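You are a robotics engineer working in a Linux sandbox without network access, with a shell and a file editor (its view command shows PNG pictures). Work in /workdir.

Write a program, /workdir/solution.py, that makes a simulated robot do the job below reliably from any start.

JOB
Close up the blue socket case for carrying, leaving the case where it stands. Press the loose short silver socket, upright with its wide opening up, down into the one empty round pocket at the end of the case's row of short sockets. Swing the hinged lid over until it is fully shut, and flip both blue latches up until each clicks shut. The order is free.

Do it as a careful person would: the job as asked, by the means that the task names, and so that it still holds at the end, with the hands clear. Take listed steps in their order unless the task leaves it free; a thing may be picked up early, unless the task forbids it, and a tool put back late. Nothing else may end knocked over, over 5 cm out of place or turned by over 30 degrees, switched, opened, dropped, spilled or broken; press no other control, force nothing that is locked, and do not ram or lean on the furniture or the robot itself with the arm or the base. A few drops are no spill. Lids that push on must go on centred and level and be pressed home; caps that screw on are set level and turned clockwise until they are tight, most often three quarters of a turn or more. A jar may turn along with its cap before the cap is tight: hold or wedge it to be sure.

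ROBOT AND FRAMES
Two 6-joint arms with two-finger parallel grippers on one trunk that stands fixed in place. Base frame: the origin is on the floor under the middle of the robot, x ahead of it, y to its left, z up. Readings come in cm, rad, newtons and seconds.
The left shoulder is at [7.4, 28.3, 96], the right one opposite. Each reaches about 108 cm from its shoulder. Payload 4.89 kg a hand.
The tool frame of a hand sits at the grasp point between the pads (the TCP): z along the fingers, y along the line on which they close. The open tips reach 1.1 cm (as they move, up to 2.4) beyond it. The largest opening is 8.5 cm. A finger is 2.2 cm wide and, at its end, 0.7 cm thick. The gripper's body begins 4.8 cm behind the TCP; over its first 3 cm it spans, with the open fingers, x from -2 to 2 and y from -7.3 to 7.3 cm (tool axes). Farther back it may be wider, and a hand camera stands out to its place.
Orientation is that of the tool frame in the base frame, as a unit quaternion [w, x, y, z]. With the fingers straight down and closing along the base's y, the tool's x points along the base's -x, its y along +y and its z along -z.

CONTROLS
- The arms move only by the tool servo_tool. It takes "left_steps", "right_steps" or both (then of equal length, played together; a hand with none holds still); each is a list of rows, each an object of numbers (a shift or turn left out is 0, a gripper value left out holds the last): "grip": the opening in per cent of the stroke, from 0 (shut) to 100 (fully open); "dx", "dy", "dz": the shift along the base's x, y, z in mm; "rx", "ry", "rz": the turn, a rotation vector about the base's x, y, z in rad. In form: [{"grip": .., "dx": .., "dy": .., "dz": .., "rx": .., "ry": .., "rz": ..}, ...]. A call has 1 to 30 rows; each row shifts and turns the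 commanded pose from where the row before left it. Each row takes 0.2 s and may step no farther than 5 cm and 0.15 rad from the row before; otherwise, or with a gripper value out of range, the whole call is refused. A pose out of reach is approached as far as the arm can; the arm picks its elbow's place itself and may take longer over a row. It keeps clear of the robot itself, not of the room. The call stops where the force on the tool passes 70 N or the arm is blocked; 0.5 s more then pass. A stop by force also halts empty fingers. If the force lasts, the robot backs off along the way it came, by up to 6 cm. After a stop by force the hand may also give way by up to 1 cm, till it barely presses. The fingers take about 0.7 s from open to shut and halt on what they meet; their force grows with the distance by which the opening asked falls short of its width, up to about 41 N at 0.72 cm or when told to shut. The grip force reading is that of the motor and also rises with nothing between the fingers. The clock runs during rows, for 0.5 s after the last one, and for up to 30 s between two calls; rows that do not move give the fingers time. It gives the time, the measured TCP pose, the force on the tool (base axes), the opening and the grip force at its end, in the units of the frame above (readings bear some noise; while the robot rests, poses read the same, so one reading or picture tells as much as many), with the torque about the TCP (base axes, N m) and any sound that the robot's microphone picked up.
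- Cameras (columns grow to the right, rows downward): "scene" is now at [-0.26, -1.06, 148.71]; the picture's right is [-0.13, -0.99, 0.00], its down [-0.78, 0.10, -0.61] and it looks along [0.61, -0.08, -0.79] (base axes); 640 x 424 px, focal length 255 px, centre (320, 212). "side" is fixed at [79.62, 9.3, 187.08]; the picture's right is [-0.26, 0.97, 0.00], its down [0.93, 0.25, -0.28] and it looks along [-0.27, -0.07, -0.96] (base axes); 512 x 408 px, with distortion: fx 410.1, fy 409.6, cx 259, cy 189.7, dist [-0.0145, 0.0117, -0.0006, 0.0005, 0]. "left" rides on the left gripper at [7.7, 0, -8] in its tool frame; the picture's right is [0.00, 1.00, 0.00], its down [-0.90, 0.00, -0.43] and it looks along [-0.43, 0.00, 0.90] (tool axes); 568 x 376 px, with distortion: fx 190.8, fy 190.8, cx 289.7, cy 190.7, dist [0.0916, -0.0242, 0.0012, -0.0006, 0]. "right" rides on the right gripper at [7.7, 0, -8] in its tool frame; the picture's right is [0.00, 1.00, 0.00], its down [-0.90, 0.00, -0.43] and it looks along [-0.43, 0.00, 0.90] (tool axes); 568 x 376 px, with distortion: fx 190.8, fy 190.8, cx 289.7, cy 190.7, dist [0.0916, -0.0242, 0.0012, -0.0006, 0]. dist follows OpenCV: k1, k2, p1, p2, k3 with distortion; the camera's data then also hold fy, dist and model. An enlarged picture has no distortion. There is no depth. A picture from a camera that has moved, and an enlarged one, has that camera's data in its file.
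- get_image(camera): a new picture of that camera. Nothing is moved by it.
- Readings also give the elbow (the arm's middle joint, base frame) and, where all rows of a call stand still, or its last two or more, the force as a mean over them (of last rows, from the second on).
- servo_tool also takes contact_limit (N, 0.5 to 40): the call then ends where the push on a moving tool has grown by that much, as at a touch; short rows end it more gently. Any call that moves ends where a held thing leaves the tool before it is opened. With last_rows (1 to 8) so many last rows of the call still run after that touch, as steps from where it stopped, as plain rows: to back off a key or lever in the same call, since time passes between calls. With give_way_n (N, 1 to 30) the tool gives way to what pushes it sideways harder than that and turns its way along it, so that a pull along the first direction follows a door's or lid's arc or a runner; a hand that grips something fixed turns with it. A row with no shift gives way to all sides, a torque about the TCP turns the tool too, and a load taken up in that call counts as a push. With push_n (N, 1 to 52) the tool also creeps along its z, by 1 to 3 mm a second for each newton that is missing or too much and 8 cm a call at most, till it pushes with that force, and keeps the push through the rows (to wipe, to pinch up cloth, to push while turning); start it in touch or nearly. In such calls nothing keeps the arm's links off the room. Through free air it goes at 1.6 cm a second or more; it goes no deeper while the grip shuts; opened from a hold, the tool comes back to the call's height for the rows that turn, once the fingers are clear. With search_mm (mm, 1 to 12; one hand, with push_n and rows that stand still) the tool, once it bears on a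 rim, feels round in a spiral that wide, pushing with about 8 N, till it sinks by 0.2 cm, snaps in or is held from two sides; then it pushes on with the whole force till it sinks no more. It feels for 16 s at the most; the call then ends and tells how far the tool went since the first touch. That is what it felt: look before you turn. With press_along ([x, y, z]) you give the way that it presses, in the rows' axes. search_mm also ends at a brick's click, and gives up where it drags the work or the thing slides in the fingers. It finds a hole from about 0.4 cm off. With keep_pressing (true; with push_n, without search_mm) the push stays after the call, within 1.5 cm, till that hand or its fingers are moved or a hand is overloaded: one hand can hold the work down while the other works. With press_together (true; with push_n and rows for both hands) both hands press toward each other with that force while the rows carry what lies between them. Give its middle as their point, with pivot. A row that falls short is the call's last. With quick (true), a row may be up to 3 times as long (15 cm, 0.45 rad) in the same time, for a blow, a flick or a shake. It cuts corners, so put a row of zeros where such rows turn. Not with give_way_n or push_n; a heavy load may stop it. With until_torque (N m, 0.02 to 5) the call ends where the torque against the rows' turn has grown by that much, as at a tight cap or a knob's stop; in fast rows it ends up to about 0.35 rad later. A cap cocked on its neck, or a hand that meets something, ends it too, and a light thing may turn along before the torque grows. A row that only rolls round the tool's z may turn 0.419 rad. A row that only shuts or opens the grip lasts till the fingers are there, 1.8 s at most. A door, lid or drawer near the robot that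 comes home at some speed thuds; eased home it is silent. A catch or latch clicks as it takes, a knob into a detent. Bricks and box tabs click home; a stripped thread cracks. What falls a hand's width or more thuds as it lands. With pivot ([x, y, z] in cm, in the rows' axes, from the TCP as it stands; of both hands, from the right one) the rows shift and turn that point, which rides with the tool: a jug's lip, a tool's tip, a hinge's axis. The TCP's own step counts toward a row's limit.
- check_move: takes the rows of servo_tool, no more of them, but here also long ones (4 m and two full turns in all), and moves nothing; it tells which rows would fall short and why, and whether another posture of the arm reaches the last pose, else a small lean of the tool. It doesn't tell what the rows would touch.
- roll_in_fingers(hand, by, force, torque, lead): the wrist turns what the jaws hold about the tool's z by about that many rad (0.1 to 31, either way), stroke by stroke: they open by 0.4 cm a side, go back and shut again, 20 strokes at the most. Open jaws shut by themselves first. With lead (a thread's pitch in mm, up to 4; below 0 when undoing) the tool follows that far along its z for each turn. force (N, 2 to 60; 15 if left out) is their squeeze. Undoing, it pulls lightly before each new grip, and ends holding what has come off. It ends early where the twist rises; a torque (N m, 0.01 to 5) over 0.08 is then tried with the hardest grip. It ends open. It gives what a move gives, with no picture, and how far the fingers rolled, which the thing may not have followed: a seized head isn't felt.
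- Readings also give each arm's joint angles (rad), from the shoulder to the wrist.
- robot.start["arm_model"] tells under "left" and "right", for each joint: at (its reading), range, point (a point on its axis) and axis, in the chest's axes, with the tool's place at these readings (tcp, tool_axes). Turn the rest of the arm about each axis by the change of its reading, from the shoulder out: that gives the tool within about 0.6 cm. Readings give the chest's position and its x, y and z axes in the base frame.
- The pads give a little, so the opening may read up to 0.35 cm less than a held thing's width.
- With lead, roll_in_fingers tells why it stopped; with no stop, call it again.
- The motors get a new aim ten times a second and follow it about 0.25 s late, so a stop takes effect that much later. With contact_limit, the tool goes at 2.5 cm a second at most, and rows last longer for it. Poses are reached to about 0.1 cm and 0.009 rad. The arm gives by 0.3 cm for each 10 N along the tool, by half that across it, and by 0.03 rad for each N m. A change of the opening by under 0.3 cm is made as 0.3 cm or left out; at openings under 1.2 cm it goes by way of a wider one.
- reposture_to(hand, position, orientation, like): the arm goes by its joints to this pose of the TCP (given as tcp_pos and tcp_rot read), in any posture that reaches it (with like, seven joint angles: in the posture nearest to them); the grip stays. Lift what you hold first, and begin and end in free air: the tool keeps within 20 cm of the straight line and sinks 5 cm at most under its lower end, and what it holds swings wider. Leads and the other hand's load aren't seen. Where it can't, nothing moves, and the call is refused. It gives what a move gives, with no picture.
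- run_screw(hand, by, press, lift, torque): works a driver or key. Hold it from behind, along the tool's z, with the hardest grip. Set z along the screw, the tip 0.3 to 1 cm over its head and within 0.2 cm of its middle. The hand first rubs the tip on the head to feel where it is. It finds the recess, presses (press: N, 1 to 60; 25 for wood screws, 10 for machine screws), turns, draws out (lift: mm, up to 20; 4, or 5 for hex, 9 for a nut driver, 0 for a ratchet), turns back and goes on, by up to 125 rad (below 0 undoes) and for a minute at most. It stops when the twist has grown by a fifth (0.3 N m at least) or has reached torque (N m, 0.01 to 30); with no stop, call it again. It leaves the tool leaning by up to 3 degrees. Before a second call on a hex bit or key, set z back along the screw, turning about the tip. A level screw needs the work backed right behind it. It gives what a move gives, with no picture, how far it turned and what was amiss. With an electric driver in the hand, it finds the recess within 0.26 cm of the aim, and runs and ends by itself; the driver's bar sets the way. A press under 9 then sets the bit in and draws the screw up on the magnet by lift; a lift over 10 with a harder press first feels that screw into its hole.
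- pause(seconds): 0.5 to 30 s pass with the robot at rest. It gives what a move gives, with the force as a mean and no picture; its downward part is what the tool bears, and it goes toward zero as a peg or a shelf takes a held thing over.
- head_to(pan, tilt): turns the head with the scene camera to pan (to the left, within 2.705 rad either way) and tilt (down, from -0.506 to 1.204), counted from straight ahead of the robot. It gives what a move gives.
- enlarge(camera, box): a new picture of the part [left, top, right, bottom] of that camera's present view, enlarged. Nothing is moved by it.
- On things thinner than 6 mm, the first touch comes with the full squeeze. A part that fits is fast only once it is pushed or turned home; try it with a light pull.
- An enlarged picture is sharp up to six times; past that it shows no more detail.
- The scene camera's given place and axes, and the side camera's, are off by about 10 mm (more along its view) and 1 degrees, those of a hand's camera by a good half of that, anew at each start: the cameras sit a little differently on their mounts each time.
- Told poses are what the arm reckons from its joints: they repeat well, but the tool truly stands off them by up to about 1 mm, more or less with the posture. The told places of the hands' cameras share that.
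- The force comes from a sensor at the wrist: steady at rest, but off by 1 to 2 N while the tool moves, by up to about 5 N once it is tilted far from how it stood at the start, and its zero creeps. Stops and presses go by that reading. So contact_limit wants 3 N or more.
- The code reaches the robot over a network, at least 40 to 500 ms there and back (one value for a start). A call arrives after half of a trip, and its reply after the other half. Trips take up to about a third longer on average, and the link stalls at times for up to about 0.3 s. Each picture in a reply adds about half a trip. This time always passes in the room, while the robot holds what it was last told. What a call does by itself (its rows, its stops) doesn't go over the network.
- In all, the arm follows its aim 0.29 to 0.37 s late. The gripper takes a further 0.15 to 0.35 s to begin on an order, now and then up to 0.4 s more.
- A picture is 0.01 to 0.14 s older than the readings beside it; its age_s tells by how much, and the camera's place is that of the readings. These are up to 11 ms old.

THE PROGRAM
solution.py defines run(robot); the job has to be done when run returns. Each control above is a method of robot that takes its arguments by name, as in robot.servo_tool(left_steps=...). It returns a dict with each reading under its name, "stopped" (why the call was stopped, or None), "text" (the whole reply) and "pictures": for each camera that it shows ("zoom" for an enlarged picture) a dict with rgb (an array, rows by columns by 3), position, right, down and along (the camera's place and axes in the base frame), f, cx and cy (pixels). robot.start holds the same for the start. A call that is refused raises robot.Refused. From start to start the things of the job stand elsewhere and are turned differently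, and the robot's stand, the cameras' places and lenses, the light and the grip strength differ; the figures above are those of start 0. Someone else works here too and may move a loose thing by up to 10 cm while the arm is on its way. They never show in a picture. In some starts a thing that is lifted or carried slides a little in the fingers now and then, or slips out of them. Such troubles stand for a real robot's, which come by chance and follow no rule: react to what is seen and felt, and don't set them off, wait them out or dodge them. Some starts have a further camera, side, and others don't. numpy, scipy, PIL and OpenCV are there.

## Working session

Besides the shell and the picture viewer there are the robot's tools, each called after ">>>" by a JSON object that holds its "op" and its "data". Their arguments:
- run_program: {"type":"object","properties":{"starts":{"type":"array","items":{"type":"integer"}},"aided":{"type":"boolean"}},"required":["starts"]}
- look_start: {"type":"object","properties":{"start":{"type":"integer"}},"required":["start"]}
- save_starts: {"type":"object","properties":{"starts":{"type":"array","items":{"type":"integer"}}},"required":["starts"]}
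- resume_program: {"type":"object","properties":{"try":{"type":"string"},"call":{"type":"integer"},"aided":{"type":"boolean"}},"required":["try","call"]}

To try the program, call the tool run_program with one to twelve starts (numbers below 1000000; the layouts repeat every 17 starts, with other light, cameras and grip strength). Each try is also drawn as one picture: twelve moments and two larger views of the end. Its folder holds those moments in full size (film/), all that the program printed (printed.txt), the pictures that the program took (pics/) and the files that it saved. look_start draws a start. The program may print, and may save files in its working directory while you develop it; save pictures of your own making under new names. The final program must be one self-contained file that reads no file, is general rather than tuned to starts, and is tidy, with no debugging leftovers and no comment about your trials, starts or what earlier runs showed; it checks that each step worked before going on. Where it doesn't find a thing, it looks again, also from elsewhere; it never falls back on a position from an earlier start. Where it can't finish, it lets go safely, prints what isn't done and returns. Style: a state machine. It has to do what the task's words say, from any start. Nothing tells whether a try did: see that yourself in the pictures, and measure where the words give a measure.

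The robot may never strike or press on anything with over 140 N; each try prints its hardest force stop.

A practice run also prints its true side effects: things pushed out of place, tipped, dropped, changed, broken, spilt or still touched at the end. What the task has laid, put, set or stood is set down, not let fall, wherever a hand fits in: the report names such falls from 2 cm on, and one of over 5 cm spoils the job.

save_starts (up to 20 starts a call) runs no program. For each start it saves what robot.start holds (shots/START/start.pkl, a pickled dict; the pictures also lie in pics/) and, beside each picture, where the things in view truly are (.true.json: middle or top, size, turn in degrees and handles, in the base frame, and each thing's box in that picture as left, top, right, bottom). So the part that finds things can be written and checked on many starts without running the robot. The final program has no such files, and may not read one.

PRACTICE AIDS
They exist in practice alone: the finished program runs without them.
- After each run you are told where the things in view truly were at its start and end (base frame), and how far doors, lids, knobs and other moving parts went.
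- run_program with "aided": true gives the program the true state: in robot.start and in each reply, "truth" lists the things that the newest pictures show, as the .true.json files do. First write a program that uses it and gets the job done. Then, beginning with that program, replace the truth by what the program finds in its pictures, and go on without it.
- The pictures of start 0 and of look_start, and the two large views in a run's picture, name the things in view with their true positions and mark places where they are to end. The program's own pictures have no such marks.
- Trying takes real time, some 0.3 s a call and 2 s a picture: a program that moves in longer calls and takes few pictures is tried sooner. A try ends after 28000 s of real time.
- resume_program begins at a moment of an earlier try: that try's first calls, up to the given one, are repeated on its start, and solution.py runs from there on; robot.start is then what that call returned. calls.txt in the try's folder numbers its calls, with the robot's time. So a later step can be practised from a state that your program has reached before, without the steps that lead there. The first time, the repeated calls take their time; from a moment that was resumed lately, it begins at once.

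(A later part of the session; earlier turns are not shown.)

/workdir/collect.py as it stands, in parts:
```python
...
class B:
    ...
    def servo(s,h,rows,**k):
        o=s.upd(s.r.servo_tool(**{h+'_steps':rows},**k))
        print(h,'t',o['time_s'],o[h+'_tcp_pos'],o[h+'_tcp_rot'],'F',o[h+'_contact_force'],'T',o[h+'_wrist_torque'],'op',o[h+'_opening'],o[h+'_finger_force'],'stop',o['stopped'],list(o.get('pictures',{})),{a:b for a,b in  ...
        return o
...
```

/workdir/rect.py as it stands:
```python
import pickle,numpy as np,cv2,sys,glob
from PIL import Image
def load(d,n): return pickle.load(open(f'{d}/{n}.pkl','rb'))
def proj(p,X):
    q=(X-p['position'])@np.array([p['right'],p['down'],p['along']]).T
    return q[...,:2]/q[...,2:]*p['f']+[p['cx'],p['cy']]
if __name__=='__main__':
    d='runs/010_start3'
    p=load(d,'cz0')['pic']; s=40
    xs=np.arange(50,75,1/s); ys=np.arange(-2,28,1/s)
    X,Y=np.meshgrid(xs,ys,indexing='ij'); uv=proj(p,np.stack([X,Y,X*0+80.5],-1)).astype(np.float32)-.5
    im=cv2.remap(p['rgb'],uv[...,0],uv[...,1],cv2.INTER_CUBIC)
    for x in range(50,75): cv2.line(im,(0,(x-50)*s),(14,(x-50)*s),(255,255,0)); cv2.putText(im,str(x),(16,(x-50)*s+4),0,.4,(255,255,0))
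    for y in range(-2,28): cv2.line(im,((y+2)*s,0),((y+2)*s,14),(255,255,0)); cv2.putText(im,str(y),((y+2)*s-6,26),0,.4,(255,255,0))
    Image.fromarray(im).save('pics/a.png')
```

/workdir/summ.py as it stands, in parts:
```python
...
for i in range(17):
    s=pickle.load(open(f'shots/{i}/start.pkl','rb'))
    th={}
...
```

View /workdir/pics/a.png

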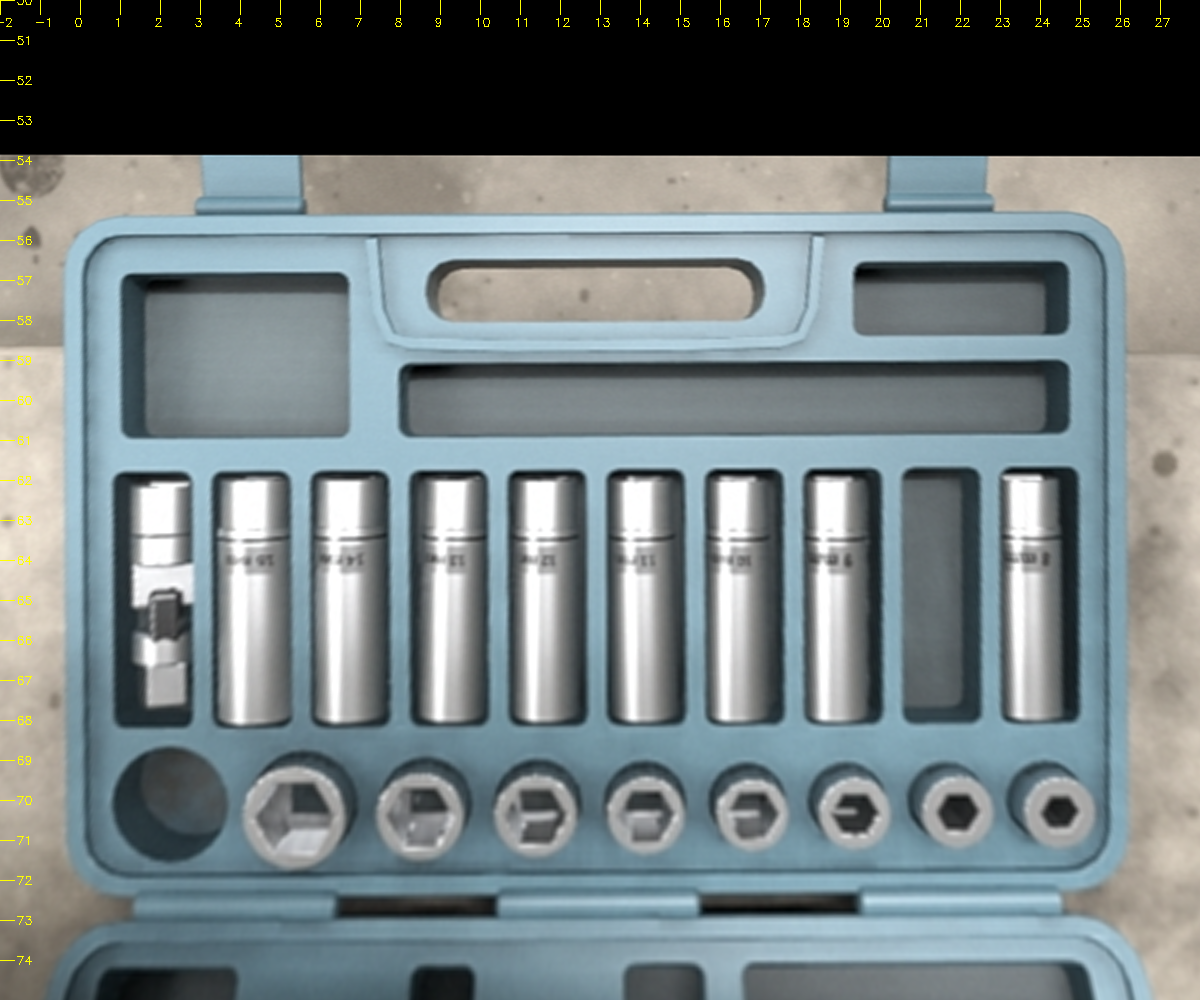

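View /workdir/pics/b.png

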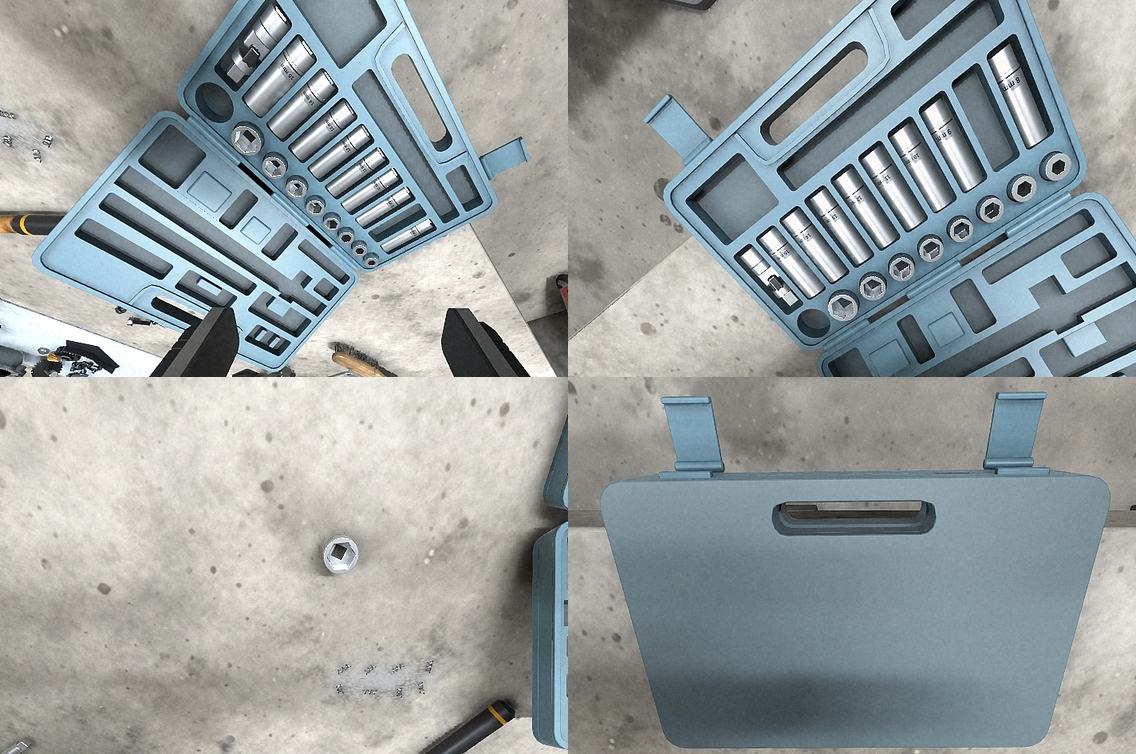

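```bash
cd /workdir; cat > t2.py <<'E'
from rect import *
d='runs/010_start3'; p=load(d,'cz1')['pic']; s=30
th=np.radians(147.7); r=np.array([-np.cos(th),0,np.sin(th)]); n=np.array([np.sin(th),0,np.cos(th)])
xs=np.arange(-1,19,1/s); ys=np.arange(-15,15,1/s)
X,Y=np.meshgrid(xs,ys,indexing='ij'); P=np.array([72.9,13.2,80.8])+X[...,None]*r+.2*n+Y[...,None]*[0,1,0]
uv=proj(p,P).astype(np.float32)-.5
im=cv2.remap(p['rgb'],uv[...,0],uv[...,1],cv2.INTER_CUBIC)
for x in range(-1,19): cv2.line(im,(0,(x+1)*s),(14,(x+1)*s),(255,255,0)); cv2.putText(im,str(x),(16,(x+1)*s+4),0,.4,(255,255,0))
for y in range(-15,15): cv2.line(im,((y+15)*s,0),((y+15)*s,14),(255,255,0)); cv2.putText(im,str(y),((y+15)*s-6,26),0,.4,(255,255,0))
Image.fromarray(im).save('pics/a.png')
for i in range(17):
    s=pickle.load(open(f'shots/{i}/start.pkl','rb'))['pictures']; print(i,[(c,p.get('model'),p['rgb'].shape[:2],p['f'],p['cx'],p['cy']) for c,p in s.items() if c!='left'][:2])
E
python3 t2.py
```

```text
0 [('scene', None, (424, 640), 254.7, 320.0, 212.0), ('right', 'radial', (376, 568), 190.8, 289.7, 190.7)]
1 [('scene', None, (424, 640), 291.9, 320.0, 212.0), ('right', 'radial', (376, 568), 190.8, 289.7, 190.7)]
2 [('scene', None, (424, 640), 291.9, 320.0, 212.0), ('right', 'radial', (376, 568), 190.8, 289.7, 190.7)]
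3 [('scene', None, (424, 640), 251.3, 320.0, 212.0), ('right', 'radial', (376, 568), 190.8, 289.7, 190.7)]
4 [('scene', None, (424, 640), 249.2, 320.0, 212.0), ('right', 'radial', (376, 568), 190.8, 289.7, 190.7)]
5 [('scene', None, (424, 640), 246.1, 320.0, 212.0), ('right', 'radial', (376, 568), 190.8, 289.7, 190.7)]
6 [('scene', None, (424, 640), 329.5, 320.0, 212.0), ('right', 'radial', (376, 568), 190.8, 289.7, 190.7)]
7 [('scene', None, (424, 640), 266.9, 320.0, 212.0), ('right', 'radial', (376, 568), 190.8, 289.7, 190.7)]
8 [('scene', None, (424, 640), 244.9, 320.0, 212.0), ('right', 'radial', (376, 568), 190.8, 289.7, 190.7)]
9 [('scene', None, (424, 640), 321.8, 320.0, 212.0), ('right', 'radial', (376, 568), 190.8, 289.7, 190.7)]
10 [('scene', None, (424, 640), 266.3, 320.0, 212.0), ('right', 'radial', (376, 568), 190.8, 289.7, 190.7)]
11 [('scene', None, (424, 640), 303.2, 320.0, 212.0), ('right', 'radial', (376, 568), 190.8, 289.7, 190.7)]
12 [('scene', None, (424, 640), 266.5, 320.0, 212.0), ('right', 'radial', (376, 568), 190.8, 289.7, 190.7)]
13 [('scene', None, (424, 640), 252.1, 320.0, 212.0), ('right', 'radial', (376, 568), 190.8, 289.7, 190.7)]
14 [('scene', None, (424, 640), 254.9, 320.0, 212.0), ('right', 'radial', (376, 568), 190.8, 289.7, 190.7)]
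15 [('scene', None, (424, 640), 306.5, 320.0, 212.0), ('right', 'radial', (376, 568), 190.8, 289.7, 190.7)]
16 [('scene', None, (424, 640), 259.6, 320.0, 212.0), ('right', 'radial', (376, 568), 190.8, 289.7, 190.7)]
```

View /workdir/pics/a.png

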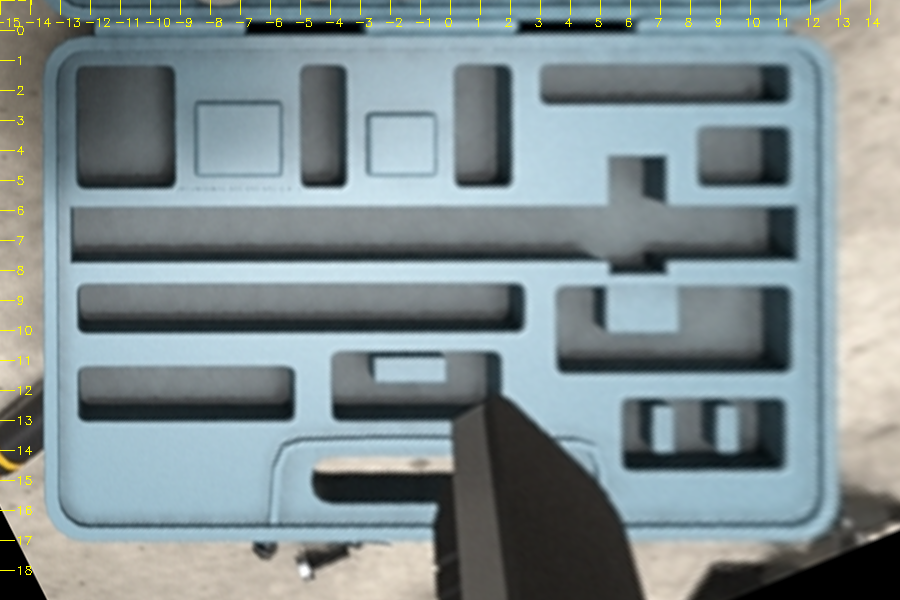

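```bash
mkdir -p /workdir/src; cd /workdir; cat > src/a_head.py <<'E'
"""Close up the socket case: seat the loose socket, ease the lid shut, flip both latches.

Lengths are in cm and angles in rad. The case frame has its origin on the bench under the
tray's middle, x toward the hinge, y to the left and z up.
"""
from dataclasses import dataclass, replace

import cv2
import numpy as np
from scipy.optimize import least_squares
from scipy.spatial.transform import Rotation

X, Y, Z = np.eye(3)

# The hand.
FINGERS_DOWN = np.diag([-1.0, 1.0, -1.0])
STROKE = 8.5
FINGER_HALF_WIDTH = 1.1
CAMERA_PLACE = np.array([7.7, 0.0, -8.0])

# The case. Recesses are (x from, x to, y from, y to); in the lid, x runs out from the hinge.
CASE_HALF_SIZE = (8.5, 13.3)
TRAY_TOP = 2.6
TRAY_FLOOR = 2.45
HINGE = np.array([8.7, 0.0, 2.8])
LID_INSIDE, LID_LINING, LID_OUTSIDE = 0.2, 0.35, 2.8
POCKET = np.array([6.32, -10.72, 0.6])
POCKET_RADIUS = 1.43
LATCH_PIVOTS = {"right": np.array([-8.9, -9.0, 1.2]), "left": np.array([-8.9, 9.0, 1.2])}
TRAY_RECESSES = [(-7.0, -2.9, -11.87, -6.17), (-4.78, -2.95, -4.92, 11.82), (-7.25, -5.42, 6.42, 11.82)]
TRAY_SLOTS = [(-2.07, 4.28, y - 0.98, y + 0.98) for y in np.linspace(-11.07, 11.07, 10)]
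LID_RECESSES = [(1.2, 5.25, -12.1, -8.8), (1.2, 5.2, -4.6, -3.1), (1.2, 5.2, 0.5, 2.45), (1.2, 2.45, 3.35, 11.65),
                (3.25, 5.2, 8.6, 11.7), (5.9, 7.75, -12.25, 11.9), (8.5, 10.05, -12.05, 2.85),
                (11.2, 13.0, -12.05, -4.85)]

# The socket.
SOCKET_RADIUS = 1.35
SOCKET_HEIGHT = 2.6
HEX_APOTHEM = 0.97


def turn(axis, angle=1.0):
    return Rotation.from_rotvec(np.asarray(axis, float) * angle).as_matrix()


def turn_between(first, second):
    return Rotation.from_matrix(second @ first.T).as_rotvec()


def unit(vector):
    return vector / np.linalg.norm(vector, axis=-1, keepdims=True)


E
cat > src/b_view.py <<'E'
# ---------------------------------------------------------------- pictures

class View:
    """An undistorted picture with its camera; mount corrects the camera's told place and axes."""

    def __init__(self, picture, mount=np.zeros(6)):
        self.rgb = np.asarray(picture["rgb"], np.float32)
        self.focal = picture["f"]
        self.centre = np.array([picture["cx"], picture["cy"]]) - 0.5
        self.told_place = np.asarray(picture["position"], float)
        self.told_axes = np.array([picture["right"], picture["down"], picture["along"]], float).T
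        self.grey = self.rgb.mean(axis=2)
        self.blue = self.rgb[..., 2] - 0.8 * self.rgb[..., 0]
        self.remount(mount)

    def remount(self, mount):
        self.place = self.told_place + self.told_axes @ mount[:3]
        self.axes = self.told_axes @ turn(mount[3:])

    def project(self, points):
        local = (points - self.place) @ self.axes
        return self.centre + self.focal * local[..., :2] / np.maximum(local[..., 2:], 1e-3)

    def sees(self, points, margin=2):
        pixels = self.project(points)
        return np.all((pixels >= margin) & (pixels < np.array(self.grey.shape[::-1]) - margin), axis=-1)

    def sample(self, image, points):
        """The image's values at a two-dimensional array of points."""
        pixels = np.clip(self.project(points), -1e4, 1e4).astype(np.float32)
        return cv2.remap(image, pixels, None, cv2.INTER_LINEAR, borderMode=cv2.BORDER_REPLICATE)

    def smooth(self, image, point, blur):
        """The image blurred by a length that is given at a point of the scene."""
        return cv2.GaussianBlur(image, (0, 0), max(0.6, blur * self.focal / np.linalg.norm(point - self.place)))


def level_grid(middle, half_size, step, yaw=0.0):
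    """The points of a level rectangle, rows along its x."""
    xs, ys = (np.arange(-round(half / step), round(half / step) + 1) * step for half in half_size)
    axes = turn(Z, yaw)
    return middle + xs[:, None, None] * axes[:, 0] + ys[None, :, None] * axes[:, 1]


def circle_edges(middle, radius, count):
    """Points and outward normals round a level circle."""
    angles = np.arange(count) * 2 * np.pi / count
    normals = np.stack([np.cos(angles), np.sin(angles), 0 * angles], axis=1)
    return np.array([middle + radius * normals, normals])


def box_edges(box, height, step=0.5, corner=0.5):
    """Points and outward normals along the sides of a level rectangle."""
    x0, x1, y0, y1 = box
    xs, ys = (np.linspace(a + corner, b - corner, max(2, int((b - a) / step))) for a, b in ((x0, x1), (y0, y1)))
    pairs = [((x, y, height), normal) for x, normal in ((x0, -X), (x1, X)) for y in ys]
    pairs += [((x, y, height), normal) for y, normal in ((y0, -Y), (y1, Y)) for x in xs]
    return np.array(pairs).transpose(1, 0, 2)


def moved(edges, axes, origin):
    return np.array([edges[0] @ axes.T + origin, edges[1] @ axes.T])


class Trace:
    """The picture's edges nearest to a model's: where the image rises (or just changes) along each normal."""

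    def __init__(self, view, image, edges, reach, signed=True):
        points, normals = edges
        offsets = np.linspace(-reach, reach, 41)
        profiles = view.sample(image, points[:, None] + offsets[:, None] * normals[:, None])
        slopes = np.gradient(profiles, offsets, axis=1)
        slopes = slopes if signed else np.abs(slopes)
        peak = np.clip(np.argmax(slopes * (1 - 0.5 * (offsets / reach) ** 2), axis=1), 1, 39)
        before, at, after = (slopes[np.arange(len(points)), peak + k] for k in (-1, 0, 1))
        fraction = np.clip(0.5 * (before - after) / np.minimum(before - 2 * at + after, -1e-6), -1, 1)
        found = points + (offsets[peak] + fraction * reach / 20)[:, None] * normals
        self.view = view
        self.seen = view.sees(points - reach * normals) & view.sees(points + reach * normals)
        self.strength = at * self.seen
        self.weight = np.sqrt(np.clip(self.strength / max(np.percentile(self.strength, 80), 1e-6), 0, 1))
        self.pixels = view.project(found)
        along = unit(view.project(points + 0.01 * np.cross(normals, self.facing(normals))) - view.project(points) + 1e-12)
        self.across = along[:, ::-1] * [1, -1] * np.linalg.norm(points - view.place, axis=1)[:, None] / view.focal

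    @staticmethod
    def facing(normals):
        """The normal of the plane that the edges lie in."""
        return np.linalg.svd(normals, full_matrices=False)[2][-1]

    def misses(self, edges):
        """How far each model point is seen from its edge, in cm."""
        return np.sum((self.view.project(edges[0]) - self.pixels) * self.across, axis=1)

    def support(self, edges, tolerance):
        """The share of the model's points in view that lie on a clear edge."""
        good = (np.abs(self.misses(edges)) < tolerance) & (self.weight > 0.35)
        return good.sum() / max(self.seen.sum(), 0.4 * len(good))


def softened(misses, scale):
    """Residuals whose squares sum to a Cauchy loss."""
    return np.sign(misses) * np.sqrt(np.log1p((misses / scale) ** 2))


E
cat > src/c_case.py <<'E'
# ---------------------------------------------------------------- the case

TRAY_EDGES = np.concatenate([box_edges(box, TRAY_FLOOR) for box in TRAY_RECESSES + TRAY_SLOTS], axis=1)
POCKET_EDGES = circle_edges(np.array([*POCKET[:2], TRAY_FLOOR]), POCKET_RADIUS, 40)
LID_EDGES = np.concatenate([box_edges(box, -LID_LINING) for box in LID_RECESSES], axis=1)


@dataclass
class Case:
    origin: np.ndarray
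    yaw: float
    lid: float = 0.0

    @property
    def axes(self):
        return turn(Z, self.yaw)

    @property
    def bench(self):
        return self.origin[2]

    def point(self, local):
        return self.origin + np.asarray(local, float) @ self.axes.T

    def local(self, point):
        return (point - self.origin) @ self.axes

    def tray_edges(self):
        return moved(np.concatenate([TRAY_EDGES, POCKET_EDGES], axis=1), self.axes, self.origin)

    def lid_edges(self):
        return moved(LID_EDGES, self.axes @ turn(Y, self.lid - np.pi), self.point(HINGE))


def tray_pattern(step):
    """The tray's blueness from above, with a margin of bench on its three free sides."""
    fine = level_grid(np.zeros(3), np.add(CASE_HALF_SIZE, 1.6), step / 3)
    x, y = fine[..., 0], fine[..., 1]
    pattern = ((np.abs(x) < CASE_HALF_SIZE[0]) & (np.abs(y) < CASE_HALF_SIZE[1])).astype(np.float32)
    pattern[(x > CASE_HALF_SIZE[0]) & (np.abs(y) < CASE_HALF_SIZE[1])] = 0.8
    for x0, x1, y0, y1 in TRAY_RECESSES + TRAY_SLOTS:
        pattern[(x > x0) & (x < x1) & (y > y0) & (y < y1)] = 0.25
    pattern[(np.abs(x - POCKET[0]) < 1.1) & (np.abs(y) < 12.0)] = 0.45
    return cv2.GaussianBlur(pattern, (0, 0), 2.0)[::3, ::3]


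def match_tray(view, middle, reach, benches, yaws, step):
    """The best (score, case) of the tray's pattern within reach of a point, over bench heights and yaws."""
    pattern = tray_pattern(step)
    image = view.smooth(view.blue, middle, 0.5 * step)
    best = (-1.0, None)
    for bench in benches:
        for yaw in yaws:
            grid = level_grid(np.array([*middle[:2], bench + TRAY_TOP]), np.add(CASE_HALF_SIZE, reach + 2), step, yaw)
            flat = view.sample(image, grid)
            scores = cv2.matchTemplate(flat, pattern, cv2.TM_CCOEFF_NORMED)
            half = np.array(pattern.shape) // 2
            middles = grid[half[0]:half[0] + scores.shape[0], half[1]:half[1] + scores.shape[1]]
            scores[~view.sees(middles, 20)] = -1
            at = np.unravel_index(np.argmax(scores), scores.shape)
            if scores[at] > best[0]:
                best = (float(scores[at]), Case(middles[at] - TRAY_TOP * Z, yaw))
    return best


def match_lid(view, case):
    """The lid's angle at which its recesses are best seen as edges."""
    def contrast(angle):
        points, normals = replace(case, lid=angle).lid_edges()
        sides = view.sample(view.blue, points[:, None] + np.array([-0.25, 0.25])[:, None] * normals[:, None])
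        return np.mean(np.tanh((sides[:, 1] - sides[:, 0]) / 20) * view.sees(points))
    return max(np.radians(np.arange(80, 183)), key=contrast)


def fit_case(views, case, mount, calibrate):
    """Fit the open case's edges in views of the hand camera; with calibrate, also its height and the mount.

    Gives the case, the mount and the shares of the tray's and the lid's edges that agree.
    """
    leeway = np.array([5, 5, 5, 0.3, 0.3] + [0.6] * 3 + [0.01] * 3)
    free = np.arange(11) if calibrate else np.array([0, 1, 3, 4])
    first = np.array([*case.origin, case.yaw, case.lid, *mount])
    values = first.copy()

    def unpack(chosen):
        values[free] = chosen
        for view in views:
            view.remount(values[5:])
        return Case(values[:3].copy(), values[3], values[4])

    def residuals(chosen):
        trial = unpack(chosen)
        tray, lid = trial.tray_edges(), trial.lid_edges()
        parts = [trace.weight * softened(trace.misses(tray), reach / 5) for trace in tray_traces]
        parts += [0.3 * trace.weight * softened(trace.misses(lid), reach / 5) for trace in lid_traces]
        return np.concatenate(parts + [(values - first) / leeway])

    for reach in (0.9, 0.6, 0.4, 0.25, 0.2):
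        case = unpack(values[free])
        images = [view.smooth(view.blue, case.origin, reach / 8) for view in views]
        tray_traces = [Trace(view, image, case.tray_edges(), reach) for view, image in zip(views, images)]
        lid_traces = [Trace(view, image, case.lid_edges(), reach) for view, image in zip(views, images)]
        case = unpack(least_squares(residuals, values[free], x_scale=leeway[free], max_nfev=15).x)
    tray_support = min(trace.support(case.tray_edges(), 0.08) for trace in tray_traces)
    lid_support = max(trace.support(case.lid_edges(), 0.12) for trace in lid_traces)
    return case, values[5:].copy(), tray_support, lid_support


E
cat > off.py <<'E'
import pickle,glob,json,time,sys,re
exec(''.join(open(f).read() for f in sorted(glob.glob('/workdir/src/[a-d]_*.py'))))
np.set_printoptions(precision=2,suppress=True,linewidth=170)
def load(d,n): return pickle.load(open(f'{d}/{n}.pkl','rb'))
def true(s):
    th={}
    for f in glob.glob(f'/workdir/shots/{s%17}/pics/*.true.json'):
        for t in json.load(open(f))['things']: th[t['name']]=t
    return th
RUNS=[(s,f'/workdir/runs/008_start{s}') for s in (0,1)]+[(s,f'/workdir/runs/010_start{s}') for s in (2,3,4,5,6,7,8,9,10,13)]
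E
cat > t3.py <<'E'
from off import *
for s in range(17):
    O=np.array(true(s)['19 mm socket pocket']['top'])-[6.4,-10.7,.6]
    v=View(pickle.load(open(f'shots/{s}/start.pkl','rb'))['pictures']['scene']); t=time.time()
    sc,c=match_tray(v,np.array([75,0,78.]),40,np.arange(66,95,4),np.radians(np.arange(-40,41,8)),0.6)
    print(s,round(sc,2),c.origin-O,round(c.yaw,2),round(time.time()-t,1))
out={}
for s,d in RUNS:
    O=np.array(true(s)['19 mm socket pocket']['top'])-[6.4,-10.7,.6]; t=time.time()
    vs=[View(load(d,'cz%d'%k)['pic']) for k in range(3)]
    sc,c=match_tray(vs[0],O+[2,2,0],6,78+np.arange(-5,6,1.),np.radians(np.arange(-8,9,2)),0.25)
    c.lid=match_lid(vs[1],c); l0=c.lid
    c2,m,a,b=fit_case(vs,c,np.zeros(6),True)
    print(s,round(sc,2),c.origin-O,round(np.degrees(l0)),'|',c2.origin-O,np.degrees([c2.yaw,c2.lid]),m[:3],np.degrees(m[3:]),round(a,2),round(b,2),round(time.time()-t,1))
    out[s]=(c2.origin,c2.yaw,c2.lid,m)
pickle.dump(out,open('cal.pkl','wb'))
E
python3 t3.py
```

```text
0 0.76 [-1.8 -1.1  4. ] 0.0 0.2
1 0.79 [-0.4  0.7  0. ] 0.0 0.2
2 0.74 [-1.4 -1.1  0. ] 0.0 0.2
3 0.79 [ 0.6 -1.1  0. ] 0.0 0.2
4 0.74 [0.8 0.7 0. ] 0.0 0.2
5 0.76 [-1.4  0.9  0. ] 0.0 0.2
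6 0.79 [0.4 1.5 0. ] 0.0 0.2
7 0.73 [-3.2  1.3  4. ] 0.0 0.2
8 0.79 [-0.2  1.1  0. ] 0.0 0.2
9 0.73 [-3.  -0.9  4. ] 0.0 0.2
10 0.75 [ 1.6 -0.3  0. ] 0.0 0.2
11 0.81 [-2.4 -2.3  0. ] 0.0 0.2
12 0.75 [-1.4 -1.1  0. ] 0.0 0.2
13 0.75 [-3.2 -0.7  4. ] 0.0 0.2
14 0.81 [-1.2  0.7  0. ] 0.0 0.2
15 0.82 [-1.8 -0.5  0. ] 0.0 0.2
16 0.72 [-1.6 -0.1  0. ] 0.0 0.2
0 0.7 [ 0.25  0.5  -1.  ] 142 | [ 0.04  0.08 -0.37] [  0.61 145.96] [-0.02  0.13 -0.47] [ 0.41 -0.77  0.05] 0.94 0.94 0.4
1 0.74 [-0.5  0.   0. ] 143 | [ 0.09 -0.08  0.35] [ -1.24 147.56] [ 0.11  0.38 -0.12] [-0.18 -0.57  1.04] 0.95 0.94 0.4
2 0.68 [-0.5  0.   0. ] 136 | [ 0.09 -0.08  0.17] [  0.68 146.51] [-0.42 -0.03  0.54] [-0.33  0.69  0.19] 0.94 0.9 0.4
3 0.75 [-0.5  0.   0. ] 141 | [-0.    0.11 -0.14] [  0.75 146.63] [0.2  0.18 0.36] [-0.07  0.41 -0.44] 0.94 0.93 0.4
4 0.71 [0.5 0.5 0. ] 145 | [0.17 0.08 0.24] [ -0.11 145.73] [-0.12  0.18 -0.45] [ 0.7  -0.54  0.81] 0.97 0.94 0.4
5 0.72 [-0.5   0.25  0.  ] 145 | [ 0.05  0.06 -0.24] [  0.87 146.28] [0.01 0.14 0.59] [ 0.07 -0.02 -0.36] 0.95 0.91 0.4
6 0.74 [0.   0.25 0.  ] 142 | [0.1  0.05 0.09] [  0.16 146.34] [0.02 0.19 0.31] [ 0.6  -0.25  0.1 ] 0.93 0.9 0.4
7 0.74 [-0.5  -0.25  1.  ] 145 | [ 0.18  0.   -0.31] [  0.26 146.58] [ 0.02 -0.26  1.17] [-0.2   0.65  0.13] 0.96 0.91 0.4
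8 0.73 [0.25 0.25 0.  ] 142 | [ 0.11 -0.01  0.18] [  0.38 146.4 ] [ 0.32 -0.29  0.03] [-0.02 -0.72 -0.45] 0.94 0.92 0.4
9 0.74 [-0.43 -0.09  1.  ] 148 | [0.14 0.04 0.06] [  1.09 146.17] [-0.16 -0.16  0.98] [-0.34  0.53  0.35] 0.94 0.91 0.4
10 0.72 [-0.5  0.5  0. ] 146 | [ 0.09  0.09 -0.11] [  0.44 146.1 ] [-0.42 -0.09  0.51] [-0.36  0.23 -0.26] 0.94 0.93 0.4
13 0.73 [1.25 0.75 0.  ] 102 | [ 0.1   0.13 -0.04] [  0.65 145.99] [-0.45 -0.8  -0.64] [ 0.34  0.04 -0.6 ] 0.96 0.93 0.4
```

```bash
cd /workdir; cat > t4.py <<'E'
from off import *
cal=pickle.load(open('cal.pkl','rb'))
boxes=np.array(TRAY_RECESSES+TRAY_SLOTS); pk=np.array([*POCKET[:2],POCKET_RADIUS]); lb=np.array(LID_RECESSES)
def edges(bs,h):
    E=[box_edges(b,h) for b in bs]; ids=[]
    for i,e in enumerate(E): ids+=[i*4+(0 if n[0]<-.5 else 1 if n[0]>.5 else 2 if n[1]<-.5 else 3) for n in e[1]]
    return np.concatenate(E,axis=1),np.array(ids)
V=[]
for s,d in RUNS:
    o,yaw,lid,m=cal[s]
    for k in range(3): V.append([View(load(d,'cz%d'%k)['pic'],m),Case(o,yaw,np.radians(146.3)),m.copy(),k])
for it in range(6):
    E,ids=edges(boxes,TRAY_FLOOR); C=circle_edges(np.array([pk[0],pk[1],TRAY_FLOOR]),pk[2],40); L,lids=edges(lb,-LID_LINING)
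    A=[];Cc=[];Lc=[];mm=[]
    for v in V:
        view,case,m,k=v; e=moved(E,case.axes,case.origin); im=view.smooth(view.blue,case.origin,.025)
        t=Trace(view,im,e,.25)
        def res(x): view.remount(x); return t.weight*t.misses(e)
        v[2]=least_squares(res,m,loss='cauchy',f_scale=.03,x_scale=[1,1,1,.03,.03,.03]).x; view.remount(v[2])
        def off(ed,t):
            a=t.misses(ed); b=t.misses(np.array([ed[0]+.01*ed[1],ed[1]])); return np.where(t.weight>.5,-a/((b-a)/.01),np.nan)
        A.append(off(e,t)); c=moved(C,case.axes,case.origin); Cc.append(off(c,Trace(view,im,c,.25)))
        if k==1:
            l=moved(L,case.axes@turn(Y,np.radians(147.7)-np.pi),case.point(HINGE)); Lc.append(off(l,Trace(view,im,l,.4)))
    A=np.array(A); o=np.array([np.nanmedian(A[:,ids==i]) for i in range(ids.max()+1)]).reshape(-1,4); sd=np.array([np.nanmedian(np.abs(A[:,ids==i]-np.nanmedian(A[:,ids==i]))) for i in range(ids.max()+1)]).reshape(-1,4)
    boxes+=o*[-1,1,-1,1]
    co=np.nanmedian(Cc,axis=0); pk+=np.linalg.lstsq(np.c_[C[1][:,:2],np.ones(40)],co,rcond=None)[0]
    Lc=np.array(Lc); lb+=np.nan_to_num(np.array([np.nanmedian(Lc[:,lids==i]) for i in range(lids.max()+1)]).reshape(-1,4))*[-1,1,-1,1]
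print(np.c_[boxes,sd*10]); print(pk,co); print(lb); print(np.nanmedian(np.abs(A)))
print([np.linalg.lstsq(np.c_[C[1][:,:2],np.ones(40)][~np.isnan(c)],c[~np.isnan(c)],rcond=None)[0].round(2).tolist() for c in Cc[:12]])
E
python3 t4.py 2>&1 | grep -v -i warn
```

```text
[[ -7.05  -2.91 -11.85  -6.14   0.08   0.09   0.1    0.1 ]
 [ -4.77  -2.92  -4.93  11.85   0.09   0.1    0.11   0.12]
 [ -7.25  -5.4    6.44  11.85   0.1    0.09   0.14   0.11]
 [ -2.09   4.3  -12.06 -10.07   0.1    0.16   0.09   0.11]
 [ -2.1    4.32  -9.6   -7.61   0.13   0.18   0.09   0.11]
 [ -2.1    4.31  -7.15  -5.16   0.13   0.16   0.09   0.1 ]
 [ -2.1    4.3   -4.68  -2.69   0.1    0.15   0.12   0.1 ]
 [ -2.1    4.3   -2.22  -0.24   0.12   0.12   0.11   0.11]
 [ -2.1    4.3    0.24   2.22   0.13   0.11   0.12   0.11]
 [ -2.1    4.3    2.69   4.68   0.11   0.15   0.11   0.11]
 [ -2.1    4.31   5.15   7.14   0.12   0.16   0.12   0.12]
 [ -2.1    4.28   7.61   9.6    0.1    0.14   0.13   0.1 ]
 [ -2.11   4.3   10.06  12.05   0.13   0.16   0.14   0.1 ]]
[  6.19 -10.66   1.43] [ 0.   -0.   -0.   -0.   -0.01  0.   -0.   -0.   -0.   -0.    0.   -0.   -0.01 -0.   -0.    0.   -0.    0.    0.   -0.01 -0.   -0.    0.   -0.01 -0.01  0.01  0.   -0.01
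 -0.01 -0.   -0.   -0.   -0.01 -0.    0.01  0.   -0.    0.   -0.01 -0.  ]
[[  1.14   5.28 -12.03  -8.68]
 [  1.13   5.25  -4.52  -2.94]
 [  1.13   5.25   0.63   2.59]
 [  1.13   2.49   3.49  11.86]
 [  3.21   5.25   8.74  11.87]
 [  5.87   7.74 -12.23  12.07]
 [  8.43  10.1  -12.01   2.98]
 [ 11.19  13.06 -12.    -4.72]]
0.010807561460669192
[[0.01, 0.0, -0.0], [-0.02, 0.01, -0.0], [-0.01, 0.0, 0.0], [0.01, -0.01, -0.0], [0.0, 0.0, -0.01], [0.01, -0.01, -0.01], [0.0, 0.0, 0.0], [-0.01, 0.0, 0.0], [0.0, -0.02, -0.0], [0.01, 0.01, -0.0], [0.0, 0.01, -0.01], [-0.0, -0.0, -0.01]]
```

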